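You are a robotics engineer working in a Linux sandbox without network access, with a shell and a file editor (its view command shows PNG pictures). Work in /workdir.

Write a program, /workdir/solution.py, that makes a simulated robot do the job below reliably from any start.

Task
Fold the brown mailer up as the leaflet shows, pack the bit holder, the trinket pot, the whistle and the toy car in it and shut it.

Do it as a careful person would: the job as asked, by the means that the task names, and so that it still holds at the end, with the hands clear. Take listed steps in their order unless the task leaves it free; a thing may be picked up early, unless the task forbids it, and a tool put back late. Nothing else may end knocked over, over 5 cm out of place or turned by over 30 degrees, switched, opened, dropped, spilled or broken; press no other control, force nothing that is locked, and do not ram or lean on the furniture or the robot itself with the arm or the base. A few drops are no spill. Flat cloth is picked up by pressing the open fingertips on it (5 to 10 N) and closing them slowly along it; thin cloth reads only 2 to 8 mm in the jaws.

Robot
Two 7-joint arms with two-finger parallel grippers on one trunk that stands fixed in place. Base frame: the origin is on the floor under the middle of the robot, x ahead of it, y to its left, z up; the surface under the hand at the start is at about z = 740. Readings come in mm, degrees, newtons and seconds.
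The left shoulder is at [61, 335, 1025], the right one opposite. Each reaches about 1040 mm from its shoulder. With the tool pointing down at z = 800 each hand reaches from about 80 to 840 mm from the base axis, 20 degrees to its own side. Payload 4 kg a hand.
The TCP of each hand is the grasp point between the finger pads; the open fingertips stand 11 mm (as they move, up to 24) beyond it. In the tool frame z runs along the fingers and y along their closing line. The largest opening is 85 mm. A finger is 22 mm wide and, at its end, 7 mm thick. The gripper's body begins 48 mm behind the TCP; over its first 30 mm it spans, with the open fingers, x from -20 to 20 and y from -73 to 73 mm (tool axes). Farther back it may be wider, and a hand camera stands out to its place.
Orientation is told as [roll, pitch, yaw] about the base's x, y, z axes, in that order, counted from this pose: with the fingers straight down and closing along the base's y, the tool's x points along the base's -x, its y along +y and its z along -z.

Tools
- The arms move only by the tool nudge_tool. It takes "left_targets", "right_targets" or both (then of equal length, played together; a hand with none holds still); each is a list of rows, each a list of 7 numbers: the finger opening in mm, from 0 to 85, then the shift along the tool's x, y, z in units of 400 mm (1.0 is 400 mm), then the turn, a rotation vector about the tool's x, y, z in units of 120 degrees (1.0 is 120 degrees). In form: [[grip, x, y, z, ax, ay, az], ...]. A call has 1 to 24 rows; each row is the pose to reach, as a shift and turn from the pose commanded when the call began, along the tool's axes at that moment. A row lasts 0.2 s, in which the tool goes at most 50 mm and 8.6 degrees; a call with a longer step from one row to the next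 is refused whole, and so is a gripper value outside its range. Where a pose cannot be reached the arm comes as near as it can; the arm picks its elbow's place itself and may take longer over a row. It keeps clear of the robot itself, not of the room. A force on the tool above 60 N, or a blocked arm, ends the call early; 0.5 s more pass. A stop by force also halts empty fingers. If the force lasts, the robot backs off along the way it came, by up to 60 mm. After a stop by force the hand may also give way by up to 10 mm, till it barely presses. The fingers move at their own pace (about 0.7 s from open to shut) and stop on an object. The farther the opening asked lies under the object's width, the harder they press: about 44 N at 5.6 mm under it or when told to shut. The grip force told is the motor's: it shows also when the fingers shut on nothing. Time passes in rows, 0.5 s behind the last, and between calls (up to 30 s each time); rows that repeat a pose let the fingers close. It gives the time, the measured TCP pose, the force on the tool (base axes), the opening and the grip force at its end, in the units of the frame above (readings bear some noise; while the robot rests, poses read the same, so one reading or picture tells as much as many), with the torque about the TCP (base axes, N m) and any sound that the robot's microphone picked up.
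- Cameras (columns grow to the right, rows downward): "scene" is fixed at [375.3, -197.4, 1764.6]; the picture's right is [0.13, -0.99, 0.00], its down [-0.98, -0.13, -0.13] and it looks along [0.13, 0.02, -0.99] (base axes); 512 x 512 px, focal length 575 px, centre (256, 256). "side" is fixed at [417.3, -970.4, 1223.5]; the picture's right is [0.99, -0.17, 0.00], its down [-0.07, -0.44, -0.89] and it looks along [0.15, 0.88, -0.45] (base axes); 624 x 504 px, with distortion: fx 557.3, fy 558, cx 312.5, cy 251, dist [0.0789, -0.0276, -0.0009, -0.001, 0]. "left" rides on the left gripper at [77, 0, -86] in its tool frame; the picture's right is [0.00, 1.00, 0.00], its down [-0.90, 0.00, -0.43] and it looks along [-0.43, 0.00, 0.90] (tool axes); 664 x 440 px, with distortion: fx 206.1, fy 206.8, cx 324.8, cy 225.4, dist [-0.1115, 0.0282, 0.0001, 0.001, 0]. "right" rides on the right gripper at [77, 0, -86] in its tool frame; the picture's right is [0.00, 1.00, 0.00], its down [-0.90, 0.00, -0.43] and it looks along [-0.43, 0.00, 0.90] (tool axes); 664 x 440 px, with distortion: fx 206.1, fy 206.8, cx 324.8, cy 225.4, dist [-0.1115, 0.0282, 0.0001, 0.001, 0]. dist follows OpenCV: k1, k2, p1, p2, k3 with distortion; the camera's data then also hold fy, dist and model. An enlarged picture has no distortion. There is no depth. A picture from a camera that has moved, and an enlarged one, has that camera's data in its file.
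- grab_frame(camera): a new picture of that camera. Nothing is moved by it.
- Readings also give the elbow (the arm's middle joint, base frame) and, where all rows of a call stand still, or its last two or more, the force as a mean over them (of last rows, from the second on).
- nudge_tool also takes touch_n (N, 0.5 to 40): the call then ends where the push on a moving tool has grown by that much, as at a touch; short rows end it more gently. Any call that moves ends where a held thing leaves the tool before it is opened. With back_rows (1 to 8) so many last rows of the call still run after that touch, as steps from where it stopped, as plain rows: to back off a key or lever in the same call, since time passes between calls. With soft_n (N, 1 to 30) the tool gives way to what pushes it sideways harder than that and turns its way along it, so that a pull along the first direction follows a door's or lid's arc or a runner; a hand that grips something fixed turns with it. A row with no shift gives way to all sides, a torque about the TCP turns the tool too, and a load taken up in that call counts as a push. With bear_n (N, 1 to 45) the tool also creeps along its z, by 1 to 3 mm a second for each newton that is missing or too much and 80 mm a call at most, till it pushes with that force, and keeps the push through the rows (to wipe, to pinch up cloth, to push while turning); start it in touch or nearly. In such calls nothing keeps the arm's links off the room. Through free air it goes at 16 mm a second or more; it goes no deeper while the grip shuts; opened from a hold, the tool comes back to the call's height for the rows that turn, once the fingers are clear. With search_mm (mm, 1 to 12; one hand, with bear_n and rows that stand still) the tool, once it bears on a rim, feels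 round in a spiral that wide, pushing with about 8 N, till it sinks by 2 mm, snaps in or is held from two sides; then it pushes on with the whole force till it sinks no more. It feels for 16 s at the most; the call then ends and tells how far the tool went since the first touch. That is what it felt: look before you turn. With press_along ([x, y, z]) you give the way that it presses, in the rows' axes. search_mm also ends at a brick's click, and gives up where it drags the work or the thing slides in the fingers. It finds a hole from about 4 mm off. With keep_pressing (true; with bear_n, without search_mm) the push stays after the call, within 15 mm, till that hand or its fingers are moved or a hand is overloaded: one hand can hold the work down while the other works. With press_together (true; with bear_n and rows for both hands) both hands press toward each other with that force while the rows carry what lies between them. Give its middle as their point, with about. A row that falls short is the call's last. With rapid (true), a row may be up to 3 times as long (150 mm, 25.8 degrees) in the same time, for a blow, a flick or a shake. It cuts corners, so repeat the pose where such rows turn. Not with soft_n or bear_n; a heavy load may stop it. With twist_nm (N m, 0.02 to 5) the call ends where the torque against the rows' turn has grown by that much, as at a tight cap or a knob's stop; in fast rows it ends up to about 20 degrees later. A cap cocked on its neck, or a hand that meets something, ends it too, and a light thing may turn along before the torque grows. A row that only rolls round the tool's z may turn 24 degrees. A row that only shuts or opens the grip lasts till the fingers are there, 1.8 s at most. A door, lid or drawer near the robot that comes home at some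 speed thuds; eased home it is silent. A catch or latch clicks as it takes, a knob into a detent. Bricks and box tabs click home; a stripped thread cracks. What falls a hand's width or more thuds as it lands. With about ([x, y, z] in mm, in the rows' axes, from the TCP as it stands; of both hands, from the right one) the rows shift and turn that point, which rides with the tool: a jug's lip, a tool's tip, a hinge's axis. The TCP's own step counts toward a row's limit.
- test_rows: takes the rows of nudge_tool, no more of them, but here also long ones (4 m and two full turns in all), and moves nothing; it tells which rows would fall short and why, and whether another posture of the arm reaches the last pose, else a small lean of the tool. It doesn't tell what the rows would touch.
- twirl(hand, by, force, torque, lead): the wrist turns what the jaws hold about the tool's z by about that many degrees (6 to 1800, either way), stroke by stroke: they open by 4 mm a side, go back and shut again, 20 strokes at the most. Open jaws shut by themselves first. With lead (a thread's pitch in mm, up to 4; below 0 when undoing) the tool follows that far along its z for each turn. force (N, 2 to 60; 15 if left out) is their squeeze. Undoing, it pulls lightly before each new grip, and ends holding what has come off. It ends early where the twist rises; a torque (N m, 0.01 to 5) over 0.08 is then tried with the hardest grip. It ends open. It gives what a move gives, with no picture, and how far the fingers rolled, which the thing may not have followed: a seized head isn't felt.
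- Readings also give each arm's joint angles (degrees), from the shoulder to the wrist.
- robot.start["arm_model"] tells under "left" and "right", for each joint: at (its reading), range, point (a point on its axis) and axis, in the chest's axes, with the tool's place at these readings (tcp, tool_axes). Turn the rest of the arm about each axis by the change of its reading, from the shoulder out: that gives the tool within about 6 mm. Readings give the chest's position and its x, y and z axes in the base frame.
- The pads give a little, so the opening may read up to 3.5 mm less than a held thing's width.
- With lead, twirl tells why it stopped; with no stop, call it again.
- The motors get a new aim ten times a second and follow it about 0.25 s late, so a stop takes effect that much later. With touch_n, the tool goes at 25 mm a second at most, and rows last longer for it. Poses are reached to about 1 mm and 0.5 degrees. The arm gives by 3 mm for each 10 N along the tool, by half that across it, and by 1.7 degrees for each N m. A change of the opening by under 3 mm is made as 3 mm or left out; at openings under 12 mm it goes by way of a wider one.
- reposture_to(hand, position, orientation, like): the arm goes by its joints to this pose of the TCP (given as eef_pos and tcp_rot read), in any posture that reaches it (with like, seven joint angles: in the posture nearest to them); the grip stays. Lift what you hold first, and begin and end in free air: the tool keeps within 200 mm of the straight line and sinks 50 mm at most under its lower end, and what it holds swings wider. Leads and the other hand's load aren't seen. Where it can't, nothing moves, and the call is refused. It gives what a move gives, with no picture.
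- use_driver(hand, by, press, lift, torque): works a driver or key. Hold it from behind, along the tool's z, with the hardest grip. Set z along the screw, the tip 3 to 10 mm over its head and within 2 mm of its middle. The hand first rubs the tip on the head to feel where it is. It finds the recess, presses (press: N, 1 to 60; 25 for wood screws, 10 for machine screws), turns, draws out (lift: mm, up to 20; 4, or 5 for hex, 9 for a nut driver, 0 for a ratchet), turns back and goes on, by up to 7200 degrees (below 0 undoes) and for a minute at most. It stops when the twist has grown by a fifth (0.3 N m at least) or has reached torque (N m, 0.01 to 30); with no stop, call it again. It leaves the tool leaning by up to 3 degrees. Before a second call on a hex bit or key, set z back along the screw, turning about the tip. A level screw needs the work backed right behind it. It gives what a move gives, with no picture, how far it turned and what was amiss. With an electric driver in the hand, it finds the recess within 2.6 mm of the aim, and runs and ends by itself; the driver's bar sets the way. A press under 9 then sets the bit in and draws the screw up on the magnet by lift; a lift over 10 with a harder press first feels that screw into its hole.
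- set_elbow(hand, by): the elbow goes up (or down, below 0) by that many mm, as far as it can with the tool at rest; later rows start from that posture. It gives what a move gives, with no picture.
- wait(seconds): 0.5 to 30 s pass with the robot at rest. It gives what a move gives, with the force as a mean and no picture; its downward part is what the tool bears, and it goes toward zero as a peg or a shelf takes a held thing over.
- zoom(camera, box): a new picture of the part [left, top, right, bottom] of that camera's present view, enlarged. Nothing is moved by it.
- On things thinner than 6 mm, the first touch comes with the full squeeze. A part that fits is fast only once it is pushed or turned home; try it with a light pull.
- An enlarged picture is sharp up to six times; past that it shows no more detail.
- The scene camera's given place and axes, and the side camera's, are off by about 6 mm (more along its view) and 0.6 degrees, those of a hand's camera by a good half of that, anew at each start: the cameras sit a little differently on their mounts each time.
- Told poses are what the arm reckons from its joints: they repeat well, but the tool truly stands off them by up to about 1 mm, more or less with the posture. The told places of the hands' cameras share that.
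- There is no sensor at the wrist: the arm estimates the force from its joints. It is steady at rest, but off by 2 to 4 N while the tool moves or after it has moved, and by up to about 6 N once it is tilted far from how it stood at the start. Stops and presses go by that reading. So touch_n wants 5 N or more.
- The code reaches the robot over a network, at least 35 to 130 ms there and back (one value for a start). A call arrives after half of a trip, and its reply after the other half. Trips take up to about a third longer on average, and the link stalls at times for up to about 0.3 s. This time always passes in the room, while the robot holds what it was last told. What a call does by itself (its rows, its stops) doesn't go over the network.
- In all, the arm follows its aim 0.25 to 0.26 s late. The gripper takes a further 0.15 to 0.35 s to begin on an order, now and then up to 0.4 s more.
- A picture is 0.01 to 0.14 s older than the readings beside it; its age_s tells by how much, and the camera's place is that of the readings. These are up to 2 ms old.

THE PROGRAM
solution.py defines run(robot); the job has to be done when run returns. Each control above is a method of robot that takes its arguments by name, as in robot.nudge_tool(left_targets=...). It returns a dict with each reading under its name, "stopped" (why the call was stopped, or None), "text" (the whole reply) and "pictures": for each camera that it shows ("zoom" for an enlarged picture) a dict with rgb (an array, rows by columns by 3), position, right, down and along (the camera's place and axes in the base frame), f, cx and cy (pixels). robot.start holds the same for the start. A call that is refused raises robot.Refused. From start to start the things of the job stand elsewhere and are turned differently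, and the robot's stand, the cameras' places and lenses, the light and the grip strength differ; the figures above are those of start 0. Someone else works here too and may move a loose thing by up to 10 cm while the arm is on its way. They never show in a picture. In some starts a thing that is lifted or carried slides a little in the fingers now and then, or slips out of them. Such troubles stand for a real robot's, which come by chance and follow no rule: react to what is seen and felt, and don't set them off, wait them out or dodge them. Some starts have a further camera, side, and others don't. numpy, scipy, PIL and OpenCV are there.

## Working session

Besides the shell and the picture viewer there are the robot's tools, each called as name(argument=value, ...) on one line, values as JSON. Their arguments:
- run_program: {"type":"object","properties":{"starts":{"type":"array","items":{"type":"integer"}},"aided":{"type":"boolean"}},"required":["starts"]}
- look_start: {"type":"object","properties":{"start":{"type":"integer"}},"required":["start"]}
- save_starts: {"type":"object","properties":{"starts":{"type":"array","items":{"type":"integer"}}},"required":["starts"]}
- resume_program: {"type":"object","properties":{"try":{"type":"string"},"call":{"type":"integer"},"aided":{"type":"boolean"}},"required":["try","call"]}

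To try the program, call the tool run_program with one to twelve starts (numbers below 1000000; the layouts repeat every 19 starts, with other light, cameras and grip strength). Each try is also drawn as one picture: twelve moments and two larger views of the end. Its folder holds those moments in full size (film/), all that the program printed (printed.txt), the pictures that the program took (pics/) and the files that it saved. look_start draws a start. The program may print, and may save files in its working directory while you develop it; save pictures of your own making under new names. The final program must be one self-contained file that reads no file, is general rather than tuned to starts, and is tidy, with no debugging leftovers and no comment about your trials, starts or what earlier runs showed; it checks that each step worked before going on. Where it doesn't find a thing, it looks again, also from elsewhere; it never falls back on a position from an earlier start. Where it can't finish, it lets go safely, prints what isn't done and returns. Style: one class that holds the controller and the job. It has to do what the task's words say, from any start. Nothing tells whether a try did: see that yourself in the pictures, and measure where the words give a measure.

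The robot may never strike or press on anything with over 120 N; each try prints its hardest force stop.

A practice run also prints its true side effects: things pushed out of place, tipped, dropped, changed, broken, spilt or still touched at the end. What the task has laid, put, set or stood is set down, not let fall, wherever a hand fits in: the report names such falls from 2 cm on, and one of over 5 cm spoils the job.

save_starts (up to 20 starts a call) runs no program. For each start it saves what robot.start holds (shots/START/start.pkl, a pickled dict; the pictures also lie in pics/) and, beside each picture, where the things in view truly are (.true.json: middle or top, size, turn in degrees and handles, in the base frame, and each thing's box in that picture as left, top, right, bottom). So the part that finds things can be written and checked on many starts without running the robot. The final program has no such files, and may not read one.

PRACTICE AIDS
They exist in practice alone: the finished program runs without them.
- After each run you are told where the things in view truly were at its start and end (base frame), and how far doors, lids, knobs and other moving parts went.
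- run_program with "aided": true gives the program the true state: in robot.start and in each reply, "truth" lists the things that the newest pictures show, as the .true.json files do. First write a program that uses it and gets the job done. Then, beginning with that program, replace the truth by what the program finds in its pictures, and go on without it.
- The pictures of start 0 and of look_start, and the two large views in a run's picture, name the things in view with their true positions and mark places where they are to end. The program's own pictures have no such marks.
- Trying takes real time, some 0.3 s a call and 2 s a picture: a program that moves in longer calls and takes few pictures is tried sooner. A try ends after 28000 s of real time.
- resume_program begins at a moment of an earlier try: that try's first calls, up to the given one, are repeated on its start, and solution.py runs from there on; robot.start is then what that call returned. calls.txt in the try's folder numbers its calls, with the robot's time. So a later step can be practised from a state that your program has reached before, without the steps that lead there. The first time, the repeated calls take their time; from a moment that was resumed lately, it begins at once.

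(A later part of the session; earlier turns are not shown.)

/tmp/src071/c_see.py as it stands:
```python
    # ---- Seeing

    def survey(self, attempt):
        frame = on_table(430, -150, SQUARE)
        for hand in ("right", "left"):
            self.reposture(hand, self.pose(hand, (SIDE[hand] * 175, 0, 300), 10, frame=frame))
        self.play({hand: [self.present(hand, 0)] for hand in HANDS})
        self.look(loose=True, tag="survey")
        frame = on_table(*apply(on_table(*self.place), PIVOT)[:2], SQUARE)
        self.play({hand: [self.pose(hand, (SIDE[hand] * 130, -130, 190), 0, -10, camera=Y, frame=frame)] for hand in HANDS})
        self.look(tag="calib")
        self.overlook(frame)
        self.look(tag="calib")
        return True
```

```bash
cd /workdir && cat src/b_arm.py src/c_see.py
```

```text
    # ---- Moving the arms. A pose is (TCP position, tool rotation, opening), in the base frame.

    def call(self, control, **arguments):
        reply = getattr(self.robot, control)(**arguments)
        if "left_eef_pos" in reply:
            self.readings = reply
        self.clicks += sum(line.count("click") for line in reply["text"].splitlines() if line.startswith("heard"))
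        return reply

    def tool(self, hand):
        rotation = Rotation.from_euler("xyz", self.readings[hand + "_tcp_rot"], degrees=True).as_matrix()
        return np.array(self.readings[hand + "_eef_pos"], float), rotation @ TOOL_DOWN

    def into_tool(self, hand):
        position, rotation = self.tool(hand)
        return np.linalg.inv(rigid(rotation, position))

    def opening(self, hand):
        return float(np.clip(self.readings[hand + "_width"], 0, 85))

    def force(self, hand):
        return np.array(self.readings[hand + "_contact_force"], float)

    def fingertip(self, hand):
        """The middle of the fingertips in the mailer's frame."""
        position, rotation = self.tool(hand)
        return apply(np.linalg.inv(on_table(*self.place)), position + finger_reach(self.opening(hand)) * rotation[:, 2])

    def pointing(self, at, along, camera, opening=0, edge=(0, 0), frame=None):
        """The pose with the fingertips' middle (or the point `edge` beside it) at `at`."""
        frame = on_table(*self.place) if frame is None else frame
        x = camera - along * (camera @ along)
        x = x / np.linalg.norm(x)
        rotation = frame[:3, :3] @ np.column_stack([x, np.cross(along, x), along])
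        return apply(frame, at) - rotation @ [*edge, finger_reach(opening)], rotation, opening

    def pose(self, hand, at, lean=0, back=0, camera=None, **how):
        """Fingers down; the hand leans to its own side and toward the lid, its camera on the inside."""
        out = SIDE[hand] * X
        along = turn(X, -back) @ (-out * sin(lean) - Z * cos(lean))
        return self.pointing(at, along, -out if camera is None else camera, **how)

    def behind(self, hand, at, face, gap=0, **how):
        """The pose in which the shut fingertips stand `gap` off a panel whose outer normal is `face`."""
        rotation = on_table(*self.place)[:3, :3].T @ self.pose(hand, at, **how)[1]
        thickness = np.abs(face @ rotation[:, :2]) @ [11, 7]
        return self.pose(hand, at + face * (CARD / 2 + thickness + gap), **how)

    def shifted(self, pose, by):
        return pose[0] + on_table(*self.place)[:3, :3] @ by, *pose[1:]

    def present(self, hand, opening=None):
        return *self.aim[hand], self.grip[hand] if opening is None else opening

    def rows(self, paths, step, swing):
        """Cut the hands' paths into rows of equal count that are short enough."""
        rows = {hand: [] for hand in paths}
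        last = {hand: self.aim[hand] for hand in paths}
        for index in range(max(map(len, paths.values()))):
            goal = {hand: path[min(index, len(path) - 1)] for hand, path in paths.items()}
            shift = {hand: goal[hand][0] - last[hand][0] for hand in paths}
            twist = {hand: Rotation.from_matrix(last[hand][1].T @ goal[hand][1]) for hand in paths}
            need = max(max(np.linalg.norm(shift[hand]) / step, np.degrees(twist[hand].magnitude()) / swing)
                       for hand in paths)
            count = max(1, int(np.ceil(need - 1e-6)))
            for hand in paths:
                for part in np.arange(1, count + 1) / count:
                    rotation = Rotation.from_rotvec(twist[hand].as_rotvec() * part).as_matrix()
                    rows[hand].append((last[hand][0] + shift[hand] * part, last[hand][1] @ rotation, goal[hand][2]))
            last = goal
        return rows

    def play(self, paths, step=45, swing=8, dwell=0, **options):
        """Move the hands through their poses together. Returns False where a touch ended the move."""
        paths = {hand: list(path) for hand, path in paths.items()}
        paths = {hand: path + path[-1:] * dwell for hand, path in paths.items()}
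        for _ in range(12):
            rows = self.rows(paths, step, swing)
            total = len(next(iter(rows.values())))
            count = int(np.ceil(total / np.ceil(total / 24)))
            targets = {}
            for hand in rows:
                position, rotation = self.aim[hand]
                targets[hand + "_targets"] = [
                    [float(opening), *(rotation.T @ (p - position) / 400).tolist(),
                     *(Rotation.from_matrix(rotation.T @ r).as_rotvec(degrees=True) / 120).tolist()]
                    for p, r, opening in rows[hand][:count]]
            reply = self.call("nudge_tool", **targets, **options)
            stop = reply["stopped"]
            short = any(words in reply["text"] for words in ("out of reach", "short by", "would meet"))
            for hand in rows:
                position, rotation, self.grip[hand] = rows[hand][count - 1]
                self.aim[hand] = self.tool(hand) if stop or short or "bear_n" in options else (position, rotation)
            if short:
                raise RuntimeError("a pose is out of reach")
            if stop and "left the tool" in stop and not self.carrying:
                count = int(stop.partition("row ")[2].split()[0].strip(":,.;")) - 1 if "row " in stop else 0
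            elif stop and "touch_n" in options and "left the tool" not in stop:
                return False
            elif stop:
                raise RuntimeError(stop)
            if count >= total:
                return True
            paths = {hand: path[count:] for hand, path in rows.items()}
        raise RuntimeError("the move is stopped again and again")

    def move(self, hand, *poses, **how):
        return self.play({hand: poses}, **how)

    def approach(self, hand, *poses, **how):
        """Move through free air and take the pose that is reached as the new zero of the aim."""
        self.move(hand, *poses, **how)
        self.aim[hand] = self.tool(hand)

    def rise(self, hand, height):
        self.approach(hand, self.shifted(self.present(hand), height * Z))

    def press(self, paths, force, **how):
        """Follow the paths while bearing straight down."""
        down = self.aim[next(iter(paths))][1].T @ -Z
        self.play(paths, bear_n=force, press_along=down.tolist(), **how)

    def reposture(self, hand, pose):
        """Go to a pose in free air, with the elbow in its working place."""
        orientation = Rotation.from_matrix(pose[1] @ TOOL_DOWN).as_euler("xyz", degrees=True)
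        self.call("reposture_to", hand=hand, position=pose[0].tolist(), orientation=orientation.tolist(),
                  like=POSTURE[hand])
        self.aim[hand] = self.tool(hand)

    def beside(self, hand, **how):
        """The waiting pose beside the mailer, from which the hand's camera sees it."""
        return self.pose(hand, (SIDE[hand] * 200, -15, 165), 20, **how)

    def mend_posture(self, hand):
        """Undo a flipped wrist, and keep the left elbow away from whatever stands at that end of the table."""
        drift = np.subtract(self.readings[hand + "_joint angles"], POSTURE[hand])
        if abs(drift[4]) > 75 or hand == "left" and drift[2] < -18:
            self.reposture(hand, self.present(hand))

    def retire(self, *hands):
        """Lift the hands clear and take them to their waiting poses."""
        for hand in hands:
            if np.linalg.norm(self.aim[hand][0] - self.beside(hand)[0]) < 15:
                continue
            if self.fingertip(hand)[2] < 115:
                self.rise(hand, 145 - self.fingertip(hand)[2])
            if self.aim[hand][1][:, 0] @ self.beside(hand)[1][:, 0] < -0.5:
                self.move(hand, self.beside(hand, camera=Y))
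            self.approach(hand, self.beside(hand))
            self.mend_posture(hand)

    def pause(self, seconds):
        self.call("wait", seconds=seconds)

    def let_go(self):
        """Set down what is carried, open the jaws that hold something and draw both hands back."""
        self.aim = {hand: self.tool(hand) for hand in HANDS}
        loaded, self.carrying = self.carrying and self.opening("left") > 10, False
        if loaded:
            self.move("left", self.shifted(self.present("left"), -self.fingertip("left")[2] * Z), step=5, touch_n=8)
        for hand in sorted(HANDS, key=self.opening, reverse=True):
            if self.opening(hand) > self.grip[hand] + 1:
                self.move(hand, self.present(hand, min(85, self.opening(hand) + 20)), dwell=3)
            position, rotation, opening = self.present(hand)
            if self.fingertip(hand)[2] < 160 or opening > 0:
                self.approach(hand, (position - 70 * rotation[:, 2], rotation, opening), step=25)


    # ---- Seeing the mailer

    @staticmethod
    def camera(picture, frame=np.eye(4)):
        """A picture with its camera's data, told in another frame if one is given."""
        axes = np.column_stack([picture["right"], picture["down"], picture["along"]])
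        return {"rgb": picture["rgb"], "f": picture["f"], "centre": picture["cx"] - 0.5 + 1j * (picture["cy"] - 0.5),
                "position": apply(frame, picture["position"]), "axes": frame[:3, :3] @ axes}

    def snap(self, hand, points=None, margin=0):
        """A view from a hand: all that lies above the gripper in its picture, or enlarged on these points."""
        rows, columns = self.lens[hand]["rgb"].shape[:2]
        box = whole = np.array([0, 0, columns, 0.8 * rows])
        if points is not None:
            points = np.vstack([points + margin * way for way in (X + Y, X - Y, Y - X, -X - Y)])
            pixels = project(self.lens[hand], apply(self.into_tool(hand), points))
            box = np.clip([pixels.real.min(), pixels.imag.min(), pixels.real.max(), pixels.imag.max()], 0, np.tile(whole[2:], 2))
        box = box if min(box[2:] - box[:2]) > 50 else whole
        return self.view_of(self.call("zoom", camera=hand, box=box.astype(int).tolist())["pictures"]["zoom"], hand)

    def view_of(self, picture, hand):
        """Prepare a picture for measuring: its edges, and the grippers that hide a part of it."""
        view = self.camera(picture)
        view.update(hand=hand, told=(view["position"], view["axes"]), screens=[])
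        self.remount(view)
        view["scale"] = view["f"] / (view["position"][2] - TABLE - 15)
        view["sharp"] = edge_field(view["rgb"], max(1.0, 0.9 * view["scale"]))
        view["soft"] = blur(view["sharp"], 1.8 * view["scale"]) * 2
        for holder in HANDS:
            position, rotation = self.tool(holder)
            tip, wide = finger_reach(self.opening(holder)) + 3, self.opening(holder) / 2 + 12
            outline = [(wide, tip), (max(wide + 20, 68), -55), (50, -200)]
            outline += [(-y, z) for y, z in outline[::-1]]
            view["screens"] += [(rigid(rotation[:, [1, 2, 0]], position + x * rotation[:, 0]), outline) for x in (-16, 14)]
        return view

    def remount(self, view):
        """Correct a camera's told place by what is known of how it sits on its mount."""
        position, axes = view["told"]
        error = self.mount[view["hand"]]
        view["position"] = position + axes @ error[:3]
        view["axes"] = axes @ Rotation.from_rotvec(error[3:] / 300).as_matrix()

    def locked(self, hand):
        return self.angles[hand + " outer"] > 83 and self.angles[hand + " top"] + self.angles[hand + " inner"] > 140

    def lid_slope(self):
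        return self.angles["back"] + self.angles["lid"]

    def seen_marks(self, view, moves):
        places = folded_marks(moves)[0]
        return in_picture(view, project(view, places)) & unhidden(view, places, screens_of(moves) + view["screens"])

    def evidence(self, views, angles, field="soft"):
        """How strongly the views speak for the mailer with these angles, and the number of marks in sight."""
        moves = fold(angles, on_table(*self.place))
        places, ways = folded_marks(moves)
        marks = [(view, self.seen_marks(view, moves)) for view in views]
        scores = np.concatenate([agreement(view, view[field], places[seen], ways[seen]) for view, seen in marks])
        return np.sum(scores - CHANCE), len(scores)

    def search(self, views, reach, swing, unsure=()):
        """The best of all places and yaws round the present ones, by the level edges on the table and at the rim."""
        places, ways = folded_marks(fold(self.angles))
        known = (abs(ways[:, 2]) < 0.1) & ~np.array([moved_by(name, unsure) for name in PANELS])[MARK_PANEL]
        moves = fold(self.angles, on_table(*self.place))
        known &= np.any([unhidden(view, folded_marks(moves)[0], screens_of(moves)) for view in views], axis=0)
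        half = 3 * int(np.max(np.hypot(*(places[known & (places[:, 2] < 65)] - PIVOT)[:, :2].T)) / 3 + 2)
        middle, reach = apply(on_table(*self.place), PIVOT)[:2], 3 * (reach // 3)
        yaws = self.place[2] + np.arange(-swing, swing + 1, 1.5)
        votes = 0
        for height in (CARD / 2, RIM):
            marks = known & (abs(places[:, 2] - height) < 4)
            if not marks.any():
                continue
            field = 0
            for view in views:
                image, shown = from_above(view, middle, reach + half, 1.5, height)
                field = field + edge_field(image, 1) * ndimage.binary_erosion(shown, iterations=4)
            flat = (1, 1j, 0)
            votes += match(blur(field, 1.3)[::2, ::2], (places[marks] - PIVOT) @ flat, ways[marks] @ flat, yaws, half, 2)
        middle, yaw = peak(votes, middle, reach, yaws)
        return np.array([*middle - turn(Z, yaw)[:2] @ PIVOT, wrap(yaw)])

    def refine(self, views, creases=(), cameras=False):
        """Lay the model's edges on those of the pictures by small changes of place, angles and camera mounts."""
        for field in ("soft", "sharp"):
            moves = fold(self.angles, on_table(*self.place))
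            seen = [self.seen_marks(view, moves) for view in views]
            place, angles = self.place, dict(self.angles)
            mounts = np.concatenate([self.mount[hand] for hand in HANDS])

            def misfit(change):
                self.place = place + change[:3] * (1, 1, 0.5)
                self.angles = {**angles, **{name: angles[name] + by for name, by in zip(creases, change[3:])}}
                cost = 0.1 * np.sum(change[3:3 + len(creases)] ** 2)
                if cameras:
                    self.mount = dict(zip(HANDS, np.split(mounts + change[-12:], 2)))
                    cost += 0.3 * np.sum((mounts + change[-12:]) ** 2)
                places, ways = folded_marks(fold(self.angles, on_table(*self.place)))
                for view, marks in zip(views, seen):
                    self.remount(view)
                    cost -= agreement(view, view[field], places[marks], ways[marks]).sum()
                return cost / 30

            start = np.zeros(3 + len(creases) + 12 * cameras)
            misfit(optimize.minimize(misfit, start, method="L-BFGS-B", options={"eps": 0.02, "ftol": 1e-5, "maxiter": 60}).x)

    def scan(self, views, angles, name, span):
        """The angles with one crease turned, within the span, to where the views speak for it most."""
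        trials = [{**angles, name: angle} for angle in np.arange(span[0], span[1] + 1, 3.0)]
        return max(trials, key=lambda trial: self.evidence(views, trial)[0] - 0.15 * abs(trial[name] - angles[name]))

    def measure(self, views, folded, reach):
        """Fit the model to the views and tell how well it fits. The folded creases may also have sprung back."""
        before, expected = self.angles, {**self.angles, **folded}
        found = []
        for self.place in (self.place, self.search(views, reach, reach // 4, folded)):
            self.angles = expected
            self.refine(views)
            found.append((self.evidence(views, expected, "sharp")[0], self.place))
        self.place = max(found, key=lambda pair: pair[0])[1]
        outcomes = []
        for angles in (expected, before)[:1 + bool(folded)]:
            for name in [*folded] * 2:
                angles = self.scan(views, angles, name, (angles[name] - 15, angles[name] + 15))
            outcomes.append(angles)
        outcomes += [self.scan(views, outcomes[0], name, sorted((before[name], expected[name]))) for name in folded]
        self.angles = max(outcomes, key=lambda angles: self.evidence(views, angles)[0])
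        loose = ["lid"] if self.locked("left") and self.locked("right") else ["lid", "front", "back"]
        self.refine(views, [name for name in PANELS if name in folded or name in loose and self.angles["back"] > 10])
        total, count = self.evidence(views, self.angles, "sharp")
        return total / max(count, 150)

    def look(self, folded=(), loose=False):
        """Measure where the mailer lies and how far these creases are folded; search wider if it fits badly."""
        folded, before, outcomes = dict(folded), (self.place, self.angles), []
        marks = folded_marks(fold({**self.angles, **folded}, on_table(*self.place)))[0]
        for reach in (60 if loose else 21, 135):
            self.place, self.angles = before
            views = [self.snap(hand, marks, reach * 0.7) for hand in HANDS]
            outcomes.append((self.measure(views, folded, reach), self.place, self.angles, views))
            if outcomes[-1][0] > GOOD:
                break
        quality, self.place, self.angles, views = max(outcomes, key=lambda outcome: outcome[0])
        if quality < DOUBTFUL:
            self.place, self.angles = before
            raise RuntimeError("the mailer is not seen clearly")
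        return views

    def survey(self, attempt):
        """Find the blank, the tray and the leaflet, and learn from the blank how the cameras sit."""
        lookout = np.array([(430, -150), (480, -50), (400, -250)][attempt % 3])
        for hand in ("right", "left"):
            self.reposture(hand, self.pose(hand, (SIDE[hand] * 175, 0, 300), 10, frame=on_table(*lookout, SQUARE)))
        self.play({hand: [self.present(hand, 0)] for hand in HANDS})
        wide = [self.snap(hand) for hand in HANDS]
        self.place = np.array([*lookout - (PIVOT[1], 0), SQUARE])
        self.place = self.search(wide, 210, 180)
        views, first = self.look(), self.place
        middle = apply(on_table(*self.place), PIVOT)[:2]
        frame = on_table(*middle, SQUARE)
        self.play({hand: [self.pose(hand, (SIDE[hand] * 130, -130, 190), 0, -10, camera=Y, frame=frame)] for hand in HANDS})
        views += self.look()
        wide.append(self.snap("left"))
        self.overlook(frame)
        views += self.look()
        if np.linalg.norm(self.place[:2] - first[:2]) > 8:
            return False
        self.refine(views, cameras=True)
        for view in views[-2:]:
            image, shown = from_above(view, middle, 90, 3, CARD)
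            self.card_tint[view["hand"]] = tint_of(np.median(image[shown], axis=0))
        self.tray = find_pale(wide, TRAY, middle + (0, 330), 180, 12)
        self.leaflet = find_pale(wide[:2], LEAFLET, middle + (300, 0), 180, 0)
        return self.tray is not None and self.leaflet is not None

    def things_in(self, view, middle, reach):
        """The things that a view shows round a place: for each, the points that it covers and its thickest spot."""
        image, shown = from_above(view, middle, reach, 1, 13)
        tints = np.array([*(tint for tint, *_ in THINGS.values()), *BACKGROUND]) + self.card_tint[view["hand"]]
        nearest = np.argmin(abs(tint_of(image)[..., None] - tints), axis=2)
        found = {}
        for number, name in enumerate(THINGS):
            mask = ndimage.binary_opening(ndimage.binary_closing(shown & (nearest == number)), iterations=2)
            labels, _ = ndimage.label(ndimage.binary_closing(mask, iterations=3))
            sizes = np.bincount(labels.ravel())
            for label in np.argsort(sizes):
                if 250 < sizes[label] < 3000:
                    points = np.argwhere(labels == label)[:, ::-1] + middle - reach
                    depth = ndimage.distance_transform_edt(labels == label)[labels == label]
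                    if np.ptp(points, axis=0).max() < 90 and points[:, 0].max() < self.leaflet[:, 0].min():
                        found[name] = points, np.average(points, axis=0, weights=depth ** 4)
        return found
```

```bash
cd /workdir && cat src/d_job.py
```

```text
    # ---- Holding and moving the mailer

    def hold(self, hand, x, y, lean, back=0, force=30, level=CARD, **how):
        """Press the mailer down at (x, y), keep pressing, and measure where it then lies."""
        height = level + 2 + 11 * sin(lean) + 7 * abs(sin(back))
        self.retire(OTHER[hand])
        for _ in range(4):
            self.approach(hand, self.pose(hand, (x, y, 125), lean, back, **how))
            self.look()
            if np.hypot(*(self.fingertip(hand)[:2] - (x, y))) > 15:
                continue
            self.move(hand, self.pose(hand, (x, y, max(height + 20, 80)), lean, back, **how))
            self.move(hand, self.pose(hand, (x, y, height), lean, back, **how), step=20)
            self.press({hand: [self.present(hand)]}, force, dwell=4, keep_pressing=True)
            if force > 20:  # the arm bends sideways under the push; take that strain off the card
                position, *rest = self.present(hand)
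                eased = position + SIDE_GIVE * self.force(hand) * (1, 1, 0)
                self.press({hand: [(eased, *rest)]}, force, step=4, dwell=2, keep_pressing=True)
            self.look()
            if np.linalg.norm(self.fingertip(hand) - (x, y, height)) < 15:
                return
            self.rise(hand, 125 - self.fingertip(hand)[2])
        raise RuntimeError("the mailer cannot be held down")

    def spot(self, to_tray, to_leaflet, farthest):
        """A place for the mailer with that much room toward the tray and the leaflet, within the arms' reach."""
        y = self.tray[:, 1].min() - to_tray
        behind = self.leaflet[np.argsort(abs(self.leaflet[:, 1] - y))[:100], 0].min()
        return np.array([min(behind - to_leaflet, farthest + y / 4), y])

    def packing_spot(self):
        """A place near enough for the left hand to reach straight down into the mailer."""
        y = max(self.place[1], min(self.tray[:, 1].min() - 165, -110))
        return np.array([min(self.place[0], 620 + 0.8 * y), y])

    def square_up(self, _):
        """Turn and slide the flat blank with both hands till it lies square in the free room."""
        goal = apply(on_table(*self.spot(250, 330, 465), SQUARE), PIVOT)[:2]
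        for _ in range(10):
            way = goal - apply(on_table(*self.place), PIVOT)[:2]
            swing = wrap(SQUARE - self.place[2])
            if abs(swing) < 3 and np.linalg.norm(way) < 9:
                return True
            self.stroke(way, np.clip(1.15 * swing, -40, 40) if np.linalg.norm(way) < 30 or abs(swing) < 25 else 0)
        return False

    def stroke(self, way, swing):
        """Press on two flaps at opposite ends of the blank and carry it along and round."""
        middle, yaw = apply(on_table(*self.place), PIVOT)[:2], self.place[2]
        ends = [((-190, 0), (190, 0)), ((0, -90), (0, 262)), ((-120, -88), (112, 190)), ((120, -88), (-112, 190))]
        ends += [pair[::-1] for pair in ends]
        ends = max(ends, key=lambda pair: turn(Z, yaw + swing / 2)[1, :2] @ np.subtract(*pair))

        def place(part):
            return np.array([*middle + way * part - turn(Z, yaw + swing * part)[:2] @ PIVOT, yaw + swing * part])

        def both(height, *parts):
            paths = {hand: [] for hand in HANDS}
            for hand, end in zip(HANDS, ends):
                back = np.clip((420 - apply(on_table(*place(0.5)), (*end, 0))[0]) / 8, -10, 15)
                for part in parts:
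                    x, y, _ = apply(on_table(*place(part)), (*end, 0))
                    frame = on_table(x, y, SQUARE + swing * (part - 0.5))
                    paths[hand].append(self.pose(hand, (0, 0, height), 10, back, frame=frame))
            return paths

        self.play(both(130, 0))
        self.aim = {hand: self.tool(hand) for hand in HANDS}
        self.look()
        if np.linalg.norm(self.place[:2] - place(0)[:2]) > 10:
            return
        self.play(both(9, 0), step=30)
        self.press(both(9, 0), 12, dwell=4)
        height = np.mean([self.fingertip(hand)[2] for hand in HANDS])
        self.press(both(height, *np.linspace(0, 1, 7)[1:]), 12, step=10, swing=2.8)
        self.play(both(60, 1))
        self.place = place(1)
        self.overlook(on_table(*middle + way, SQUARE))
        self.look(loose=True)

    def overlook(self, frame):
        """Take both hands to their waiting poses beside a place."""
        self.play({hand: [self.beside(hand, frame=frame)] for hand in HANDS})
        self.aim = {hand: self.tool(hand) for hand in HANDS}
        self.mend_posture("left")

    def slide_to(self, goal):
        """Drag the mailer by its base."""
        if np.linalg.norm(goal - self.place[:2]) > 15:
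            self.hold("left", -15, -10, 10, force=10)
            way = goal - self.place[:2]
            position, rotation = self.tool("left")
            self.press({"left": [(position + [*way * (1 + 4 / np.linalg.norm(way)), 0], rotation, 0)]}, 10, step=8)
            self.place = np.array([*goal, self.place[2]])
            self.rise("left", 120)
            self.retire("right")
            self.look(loose=True)
        return np.linalg.norm(goal - self.place[:2]) <= 15

    # ---- Folding

    @contextmanager
    def folding(self, hand, folded, lookout=None):
        """After the moves of a fold, even if they were cut short, take the hands off and measure its creases."""
        try:
            yield
        except (RuntimeError, self.robot.Refused) as trouble:
            print("A move was cut short:", trouble)
            self.let_go()
        self.retire(hand, OTHER[hand])
        if lookout:
            self.approach(hand, self.pose(hand, *lookout))
        self.look(folded)

    def pry(self, hand, crease, out, length, bite, **how):
        """Push a fingertip into the cut edge of a flat panel and lift the edge by friction; it rests at about 30 degrees."""
        def at(distance, height):
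            return self.behind(hand, np.array([*crease, height]) + out * distance, out, -CARD / 2, **how)

        self.approach(hand, at(length + 6, 110))
        for deep in bite + np.array([0, 2, 4, 2, 6]):
            self.approach(hand, at(length + 6, 50), at(length + 6, 8))
            self.move(hand, at(length + 6, -2.5), at(length - 2, -2), at(length - deep, -1), at(length - deep, -0.3), step=5)
            self.move(hand, *[at(length * cos(a) - deep * cos(a / 1.5), (length - 6) * sin(a)) for a in range(7, 43, 7)])
            if self.force(hand) @ on_table(*self.place)[:3, :3] @ out > 4.5:
                self.move(hand, *[at((length - 9.5) * cos(a), (length - 6.5) * sin(a)) for a in (48, 56, 64)])
                self.move(hand, at(0.62 * length, 0.78 * length), at(length + 8, 0.7 * length))
                return
            self.move(hand, at(length + 20, 50), at(length + 20, 130))
            self.look()
        raise RuntimeError("an edge of the blank cannot be lifted")

    def push_over(self, hand, crease, out, length, start, end, lean=0, **how):
        """Get behind a lifted panel with the back of the fingers and turn it from one angle to another."""
        poses = []
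        for angle in np.linspace(start, end, int(abs(end - start) / 9) + 2):
            radius = length if angle < 90 else length - 13
            distance = radius * cos(angle) + CARD / 2 * sin(angle)
            height = radius * sin(angle) + CARD / 2 * (1 - cos(angle)) - 13 * (angle < 90)
            at = np.array([*crease, max(height, 2)]) + out * distance
            poses.append(self.behind(hand, at, out, -CARD / 2, lean=np.interp(angle, [50, 120], [0, lean]), **how))
        self.move(hand, *poses)

    def lift_wing(self, attempt):
        """Raise the right wing off the table, as a handle for the lid."""
        crease, length = (86, 205), 49
        with self.folding("right", {"right wing": 35}):
            self.hold("left", -20, 175, 30, opening=40)
            self.pry("right", crease, X, length, 9 + attempt, lean=-2, camera=Y)
            self.move("right", *[self.pose("right", (x, 205, z), camera=Y) for x, z in ((150, 33), (148, 6))])
            self.push_over("right", crease, X, length, 22, 66, camera=Y)
            self.push_over("right", crease, X, length, 66, 25, camera=Y)
            self.move("right", self.shifted(self.present("right"), (15, 0, 70)))
        return self.angles["right wing"] > 22

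    def fold_back_wall(self, attempt):
        """Take the lid by its wing and swing it over, which folds the back wall."""
        def grasp(back, lid, wing, opening=0, reach=28):
            panel = fold({"back": back, "lid": lid, "right wing": wing}, on_table(*self.place))["right wing"]
            return self.pointing((86 + reach, 203, CARD / 2), -turn(Z, 15) @ X, Y, opening, frame=panel)

        if self.angles["back"] < 10 and self.angles["right wing"] <= 22 and not self.lift_wing(attempt):
            return False
        with self.folding("right", {"back": 72, "lid": -14, "right wing": 0}):
            self.hold("left", -50, -42, 10, -10, force=35)
            back, lid, wing = (self.angles[name] for name in ("back", "lid", "right wing"))
            wing, raised = (42, 50) if back < 10 else (wing, wing)
            self.move("right", self.pose("right", (200, 200, 130), 20, camera=Y))
            self.approach("right", grasp(back, lid, raised, 40, 90))
            self.move("right", grasp(back, lid, wing, 40, 65), grasp(back, lid, wing, 40, 48), grasp(back, lid, raised, 34))
            self.move("right", grasp(back, lid, raised), dwell=3)
            path = [(10, 0, 48), (20, 0, 42), (30, 0, 35), (45, 0, 25), (60, 0, 15), (75, -2, 8), (90, -7, 0),
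                    (110, -18, -5), (125, -28, -10), (135, -36, -12), (143, -42, -12), (150, -48, -12)]
            self.move("right", *[grasp(*state) for state in path if state[0] > back], step=20, swing=6)
            self.pause(6)
            self.move("right", grasp(125, -35, -12), grasp(100, -25, -10), grasp(80, -15, 5))
            self.move("right", grasp(80, -15, 5, 40), dwell=2)
            self.move("right", grasp(80, -15, 8, 40, 70))
            self.approach("right", self.pose("right", (220, 70, 165), 45, camera=Y))
        return self.angles["back"] > 58

    def fold_front_wall(self, attempt):
        crease, outside = (45, -HALF_DEPTH), -HALF_DEPTH - WALL - 15
        with self.folding("right", {"front": 75}):
            self.hold("left", -15, 15, 30, force=38)
            if self.angles["front"] < 20:
                self.pry("right", (30, -HALF_DEPTH), -Y, WALL, 14 + attempt, back=2)
            else:
                self.move("right", self.pose("right", (45, outside, 110)))
            self.move("right", *[self.pose("right", (45, outside, z)) for z in (40, 8)])
            self.push_over("right", crease, -Y, WALL, 22, 134, lean=25)
            self.pause(6)
            self.push_over("right", crease, -Y, WALL, 134, 60, lean=25)
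            self.move("right", self.shifted(self.present("right"), (40, -10, 70)))
        return self.angles["front"] > 58

    def fold_ear(self, hand, wall):
        side, end = SIDE[hand], 1 if wall == "back" else -1
        lean, back = (30, -10) if wall == "back" else (15, 0)
        camera = -0.45 * Y - side * X

        def at(angle, gap=0, height=0):
            tip = np.array([side * (95 + 44 * cos(angle)), end * (68 - 44 * sin(angle)), 36 + height])
            face = np.array([side * sin(angle), end * cos(angle), 0])
            return self.behind(hand, tip, face, gap, lean=lean, back=back * min(1, angle / 90), camera=camera)

        start = at(0, 12)
        self.approach(hand, self.shifted(start, (side * 55, 0, 100)), self.shifted(start, (side * 30, 0, 20)), start)
        self.move(hand, *map(at, np.linspace(0, 132, 14)))
        self.pause(5)
        self.move(hand, *map(at, np.linspace(132, 60, 7)), at(60, 15), at(60, 50, 70))

    def fold_ears(self, hand, _):
        ears = {wall: f"{hand} {wall} ear" for wall in ("front", "back") if self.angles[f"{hand} {wall} ear"] <= 58}
        with self.folding(hand, dict.fromkeys(ears.values(), 74)):
            self.hold(OTHER[hand], -SIDE[hand] * 30, 0, 25, force=25)
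            for wall in ears:
                self.fold_ear(hand, wall)
        return all(self.angles[ear] > 58 for ear in ears.values())

    def raise_side(self, hand, attempt):
        """Lift the side flap by its edge, get under it and stand the outer wall up."""
        def at(x, z, lean):
            return self.pose(hand, (SIDE[hand] * x, 0, z), lean, edge=(11, 0))

        with self.folding(hand, side_angles(hand, 52, 5, 31)):
            self.hold(OTHER[hand], -SIDE[hand] * 40, 0, 20)
            if self.angles[hand + " outer"] + self.angles[hand + " inner"] < 20:
                self.pry(hand, (SIDE[hand] * 156.2, 0), SIDE[hand] * X, 62.5, 9 + attempt, lean=-2)
            else:
                self.move(hand, at(226, 130, 10))
            self.move(hand, at(226, 38, 10), at(222, 18, 30))
            self.move(hand, at(195, 18, 30), at(180, 24, 30), at(170, 36, 30), at(155, 56, 30), step=10)
            self.move(hand, at(135, 72, 25), at(115, 81, 20), at(90, 83, 15), at(70, 78, 10), at(55, 72, 10), step=12)
            self.pause(3)
            self.move(hand, at(90, 92, 10), at(130, 92, 10), at(175, 95, 10), at(195, 130, 10))
        return self.angles[hand + " outer"] > 35

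    def hold_walls_upright(self, hand):
        """Press on both ears of a side with open fingers, which draws the front and back walls up."""
        def at(opening, z):
            return self.pose(hand, (SIDE[hand] * 104, 0, z), opening=opening)

        self.retire(OTHER[hand])
        for _ in range(2):
            self.approach(hand, at(85, 135))
            self.look()
            if np.hypot(*(self.fingertip(hand)[:2] - (SIDE[hand] * 104, 0))) < 15:
                break
        self.move(hand, at(85, 69), step=25)
        for opening, z in ((85, 61), (71, 58), (58, 55.5)):
            self.move(hand, at(opening, z), dwell=1)
        for _ in range(3):
            z += 1.2 * (53.3 - self.fingertip(hand)[2])
            self.move(hand, at(55, z), dwell=1)
        self.angles.update({hand + " outer": 28, "front": 86, "back": 86})
        self.look()

    def crease_ridge(self, hand):
        """Stand the wall up and press on its top, so that the narrow strip there folds as well."""
        def at(x, z, lean):
            return self.pose(hand, (SIDE[hand] * x, -4, z), lean, -5)

        self.approach(hand, at(215, 130, 20), at(215, 50, 35), dwell=1)
        self.move(hand, at(180, 42, 35), at(155, 44, 35), at(137, 57, 35), at(117, 65, 35), at(99, 68, 35),
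                  at(98, 66, 25), at(97, 62, 12), at(96, 57, 8), at(94, 52, 8), at(93, 48, 8), step=12, swing=5)
        self.pause(2)
        self.move(hand, at(95, 62, 8), at(102, 70, 8), at(130, 75, 8), at(170, 80, 8), step=15)

    def roll_in(self, hand):
        """Straddle the wall, draw the inner wall down, pinch both and push the tabs into their slots."""
        def at(x, z, opening):
< truncated lines 273-284 >
...          raise RuntimeError("the inner wall is caught in the jaws")
        self.move(hand, at(92.5, -5, 5), step=1.5, dwell=2)
        self.move(hand, at(92.5, 6, 5))
        self.move(hand, at(75, 7, 40), dwell=3)
        self.move(hand, at(62, 15, 66), at(54, 30, 85), dwell=2)
        self.approach(hand, *[at(x, z, 85) for x, z in ((50, 55), (58, 80), (75, 110))], step=20)

    def lock_side(self, hand, attempt):
        """Fold the inner wall down over the ears and press its tabs home."""
        def on_ridge(z):
            return self.pose(hand, (SIDE[hand] * 94, -4, z), 8, -5)

        other = OTHER[hand]
        pressed = {} if self.locked(other) else {other + " outer": 46}
        with self.folding(hand, {**side_angles(hand, *LOCKED), "front": 87, "back": 87, **pressed}):
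            if self.locked(other):
                self.hold(other, SIDE[other] * 94, -4, 8, -5, force=22, level=RIM + 3)
            else:
                self.hold_walls_upright(other)
            self.clicks = 0
            if self.angles[hand + " top"] < 35:
                self.crease_ridge(hand)
            self.angles.update(side_angles(hand, *SPRUNG))
            self.roll_in(hand)
            self.retire(hand)
            self.angles.update({f"{hand} {wall} ear": 87 for wall in ("front", "back")})
            self.look(side_angles(hand, *LOCKED))
            if self.locked(hand):
                self.approach(hand, on_ridge(125))
                self.move(hand, on_ridge(64), step=15)
                self.move(hand, on_ridge(48), step=3, dwell=2)
        if self.locked(hand):
            self.angles.update(side_angles(hand, *LOCKED))
        return self.locked(hand) and (self.clicks > 0 or attempt > 0)

    def fold_wing(self, hand, attempt):
        """Push the wing far past square, so that it springs back to square."""
        out = SIDE[hand] * X

        def at(angle, gap=0):
            lid = turn(X, self.lid_slope())
            up, inward = lid @ Y, lid @ Z
            tip = (np.array([0, HALF_DEPTH + 4, RIM]) + out * 87.5 + up * np.interp(angle, [0, 130], [32, 48])
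                   + np.interp(angle, [90, 140], [30, 36]) * (out * cos(angle) + inward * sin(angle)))
            return self.behind(hand, tip, out * sin(angle) - inward * cos(angle), gap,
                               lean=np.interp(angle, [50, 150], [38, 25]), back=np.interp(angle, [50, 150], [0, -25]))

        with self.folding(hand, {hand + " wing": 90, "lid": -12}):
            self.hold(OTHER[hand], -SIDE[hand] * 10, -5, 20, force=25)
            start, end = at(0, 20), 160 + 4 * attempt
            self.approach(hand, self.shifted(start, out * 80 + 40 * Z), self.shifted(start, out * 40 + 10 * Z), start)
            self.move(hand, *map(at, np.linspace(0, end, 17)))
            self.pause(4)
            self.move(hand, *map(at, np.linspace(end, 80, 8)), at(80, 15), at(80, 50))
        return self.angles[hand + " wing"] > 83

    def fold_tuck(self, _):
        """Grip the tuck flap from above and lay the lid back under it."""
        def grasp(lid, lean, opening=0, reach=22):
            flap = turn(X, lean) @ Z
            at = np.array([30, HALF_DEPTH + 4, RIM]) + LID * (turn(X, lid) @ Y) + reach * flap
            return self.pointing(at, -flap, -X, opening)

        with self.folding("right", {"lid": -32, "tuck": 57}, lookout=((210, 50, 220), 40)):
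            self.hold("left", -10, -5, 20, force=25)
            slope = self.lid_slope() + 2
            tilt = max(0, slope + self.angles["tuck"] - 90)
            self.approach("right", self.shifted(grasp(slope, tilt, 70, 100), (150, -40, 0)), grasp(slope, tilt, 70, 100))
            self.move("right", grasp(slope, tilt, 70, 26), step=25)
            self.move("right", grasp(slope, tilt), dwell=3)
            self.move("right", grasp(60, max(10, tilt)), grasp(40, 22), grasp(28, 32), grasp(18, 40), step=20, swing=5)
            self.pause(4)
            self.move("right", grasp(30, 30), grasp(50, 20), grasp(60, 25), step=20)
            self.move("right", grasp(60, 25, 40), dwell=2)
            self.move("right", grasp(60, 25, 40, 90), self.shifted(grasp(60, 15, 40, 90), (170, -40, 0)))
        self.retire("right")
        return self.angles["tuck"] > 42

    def shut(self, _):
        """Swing the lid over, pinch the tuck flap in behind the front wall and press the lid home."""
        hinge = np.array([28, HALF_DEPTH, RIM])

        def way(angle):
            return turn(X, angle) @ Y

        def far_finger(at, lean, opening):
            return self.pointing(at - way(lean) * opening / 2, -way(90 + lean), -X, opening)

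        def on_lid(angle, reach=95):
            return hinge + reach * way(angle) + CARD / 2 * way(angle - 90)

        def draw(angle, opening=85):
            return far_finger(on_lid(angle) if angle >= 90 else hinge + LID * way(angle) + [0, CARD / 2, -20], 0, opening)

        def pinch(angle, tuck, lean=20, reach=28):
            near = hinge + LID * way(angle) + reach * way(angle + tuck) + CARD / 2 * way(angle + tuck - 90)
            opening = (on_lid(angle) - near) @ way(angle - 90) / (way(lean) @ way(angle - 90))
            return far_finger(near + opening * way(lean), lean, opening)

        with self.folding("right", {"lid": 90, "tuck": 88}):
            self.move("left", self.pose("left", (-200, -30, 160), 10, camera=Y))
            self.hold("left", -100, -10, 25, force=25, level=RIM + 2, camera=-X)
            slope = self.lid_slope()
            above = far_finger(hinge + [0, max(LID * cos(slope) + 27, -10), 190], 0, 85)
            self.approach("right", self.shifted(above, (170, -40, 0)), above)
            if slope < 155:
                self.move("right", self.shifted(above, (LID * sin(slope) - 212) * Z), step=25)
                self.move("right", *[draw(a) for a in (55, 65, 75, *range(90, 151, 10)) if a > slope - 5], step=15)
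                self.move("right", draw(150, 60), dwell=3)
                for stage in ([(150, 60, 0), (150, 70, 5), (150, 80, 10)], [(150, 90, 15), (150, 103), (150, 118)],
                              [(155, 118), (159, 116), (163, 112, 20, 25)]):
                    self.move("right", *[pinch(*state) for state in stage], step=5, swing=4, dwell=2)
                self.move("right", far_finger(on_lid(164, 82), 15, 52), far_finger(on_lid(165, 85), 8, 52), step=5, swing=4)
            else:
                self.move("right", far_finger(on_lid(150, 88), 0, 52), step=25)
            self.move("right", *[far_finger(on_lid(angle, 88), 0, 52) for angle in (167, 177, 184)], step=5, swing=4, dwell=2)
            self.rise("right", 70)
        return self.lid_slope() > 176 and self.angles["tuck"] > 75

    # ---- Packing

    def over(self, frame, z, opening):
        """The left hand straight above the origin of a frame, closing along its y."""
        return self.pose("left", (0, 0, z), opening=opening, frame=frame)

    def go_over(self, frame, opening):
        """Take the left hand to a place by way of the mailer's left front corner, clear of the lid and its wings."""
        mailer = on_table(*self.place)
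        yaw = np.degrees(np.arctan2(frame[:, 0] @ mailer[:, 1], frame[:, 0] @ mailer[:, 0]))
        gate = mailer @ rigid(turn(Z, max(yaw, -65)), (-200, -25, 0))
        ends = apply(np.linalg.inv(mailer), [self.aim["left"][0], frame[:3, 3]])
        path = [gate, frame] if ends[:, 0].max() > -195 else [frame]
        self.approach("left", *[self.over(stop, CARRY, opening) for stop in path], step=30)

    def best_grip(self, name, things):
        """The frame of a grip across a thing in which the gripper keeps clear of the others and of the mailer."""
        points, spot = things[name]
        obstacles = np.vstack([folded_marks(fold(self.angles, on_table(*self.place)))[0]] + [
            np.insert(others[::12], 2, TABLE + 18, axis=1) for other, (others, _) in things.items() if other != name])
        half = THINGS[name][1] / 2 + 8

        def cost(yaw):
            frame = on_table(*spot, SQUARE + yaw)
            x, y, z = apply(np.linalg.inv(frame), obstacles).T
            fingers = (z > 8) & (abs(x) < 12 + 8 * (z > 40)) & (abs(y) < half + np.interp(z, [20, 90], [7, 45]))
            camera = (z > 85) & (abs(x - 55) < 60) & (abs(y) < 40)
            turned = 1 - self.aim["left"][1][:, 0] @ frame[:3, 0]
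            return np.ptp(points @ frame[:2, 1]) + min(4, 0.3 * np.sum(fingers | camera)) + 2 * turned

        return on_table(*spot, SQUARE + min(np.arange(-70, 111, 2), key=cost))

    def aim_at(self, name):
        """Find a thing and stand over it with open jaws. Returns the frame of the grip and the thing's middle."""
        tray, opening = self.tray.mean(axis=0), THINGS[name][1] + 16
        beside = [apply(on_table(*self.place), (x, y, 0))[:2] for x, y in ((-130, -20), (-130, -120), (-200, 60))]
        for spot in (tray, *beside):
            self.approach("left", self.pose("left", (-75, 0, 150), 10, opening=opening, frame=on_table(*spot, SQUARE)))
            things = self.things_in(self.snap("left"), spot - (0, 50), 240)
            if name not in things:
                continue
            frame = self.best_grip(name, things)
            self.go_over(frame, opening)
            for _ in range(4):
                things = self.things_in(self.snap("left", frame[None, :3, 3], 110), frame[:2, 3], 130)
                if name not in things:
                    break
                frame, before = self.best_grip(name, things), frame
                self.approach("left", self.over(frame, CARRY, opening))
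                if np.linalg.norm(frame[:3, 3] - before[:3, 3]) < 4 and frame[:, 0] @ before[:, 0] > cos(10):
                    points = apply(np.linalg.inv(frame), np.insert(things[name][0], 2, TABLE, axis=1))
                    return frame, (points.min(axis=0) + points.max(axis=0)) / 2
            self.rise("left", 60)
        raise RuntimeError(f"the {name} is nowhere to be seen")

    def lower(self, frame, opening):
        """Go down till the fingers or their load touch."""
        self.move("left", self.over(frame, 42, opening), step=15)
        self.move("left", self.over(frame, -4, opening), step=5, touch_n=8)

    def carry(self, name):
        """Pick a thing up and set it down in its place in the mailer."""
        _, width, (x, y), yaw = THINGS[name]
        frame, middle = self.aim_at(name)
        self.lower(frame, width + 16)
        floor = self.fingertip("left")[2]
        if floor > 14:
            raise RuntimeError(f"the fingers do not get down round the {name}")
        self.move("left", self.over(frame, floor + 4, width + 16))
        self.move("left", self.over(frame, floor + 4, 0), dwell=4)
        if abs(self.opening("left") - width) > 7:
            raise RuntimeError(f"the {name} is not in the jaws")
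        self.carrying = True
        self.move("left", self.over(frame, CARRY, 0), step=30)
        slot = on_table(*self.place) @ rigid(turn(Z, yaw), (x, y, 0)) @ rigid(np.eye(3), (-middle[0], 0, 0))
        self.go_over(slot, 0)
        self.lower(slot, 0)
        self.carrying = False
        self.move("left", self.shifted(self.present("left", self.opening("left") + 9), Z), dwell=3)
        self.rise("left", CARRY - self.fingertip("left")[2])

    def packed(self):
        """Look into the mailer: how far each thing that lies in it is from its place."""
        self.retire("left", "right")
        views = self.look()
        misses, into_mailer = {}, np.linalg.inv(on_table(*self.place))
        sights = [item for view in views for item in self.things_in(view, self.place[:2], 120).items()]
        for name, (points, _) in sorted(sights, key=lambda sight: len(sight[1][0])):
            middle = apply(into_mailer, [*points.mean(axis=0), TABLE])[:2]
            if np.all(abs(middle) < (88, HALF_DEPTH)):
                misses[name] = np.linalg.norm(middle - THINGS[name][2])
        return misses

    def pack(self, attempt):
        """Pack whatever is missing; a thing that lies astray in the mailer is set right once."""
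        misses = self.packed()
        for name in THINGS:
            for _ in range(2):
                if name in misses and (misses[name] < 18 or attempt > 0):
                    break
                try:
                    self.carry(name)
                except (RuntimeError, self.robot.Refused) as trouble:
                    print("A move was cut short:", trouble)
                    self.let_go()
                misses = self.packed()
        return len(misses) == len(THINGS)

    # ---- The job

    def steps(self):
        """The steps in the leaflet's order. Each takes the number of the attempt and tells whether it has worked."""
        def slide(spot, *room):
            return "sliding the mailer into free room", lambda _: self.slide_to(spot(*room))

        yield "finding the blank, the tray and the leaflet", self.survey
        yield "laying the blank square", self.square_up
        yield "folding the back wall", self.fold_back_wall
        yield slide(self.spot, 262, 212, 555)
        yield "folding the front wall", self.fold_front_wall
        for hand in ("right", "left"):
            yield f"folding the {hand} ears", partial(self.fold_ears, hand)
        yield "raising the left outer wall", partial(self.raise_side, "left")
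        yield slide(self.spot, 215, 212, 555)
        yield "raising the right outer wall", partial(self.raise_side, "right")
        for hand in HANDS:
            yield f"locking the {hand} inner wall", partial(self.lock_side, hand)
        yield slide(self.packing_spot)
        for hand in HANDS:
            yield f"folding the {hand} wing", partial(self.fold_wing, hand)
        yield "folding the tuck flap", self.fold_tuck
        yield "packing the four things", self.pack
        yield "shutting the lid", self.shut

    def accomplish(self, what, step):
        """Do a step till its own check says that it has worked; after trouble, let go and find the mailer anew."""
        lost = False
        for attempt in range(4):
            try:
                if lost and step != self.survey:
                    self.retire(*HANDS)
                    self.look(loose=True)
                if step(attempt):
                    return True
                lost = False
            except (RuntimeError, self.robot.Refused) as trouble:
                print(f"Trouble in {what}: {trouble}")
                lost = True
                with suppress(RuntimeError, self.robot.Refused):
                    self.let_go()
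        return False

    def work(self):
        steps = list(self.steps())
        for number, (what, step) in enumerate(steps):
            if not self.accomplish(what, step):
                print("Not done:", "; ".join(what for what, _ in steps[number:] if "sliding" not in what))
                return
        print("The mailer is folded, packed and shut.")


def run(robot):
    MailerPacker(robot).work()
```

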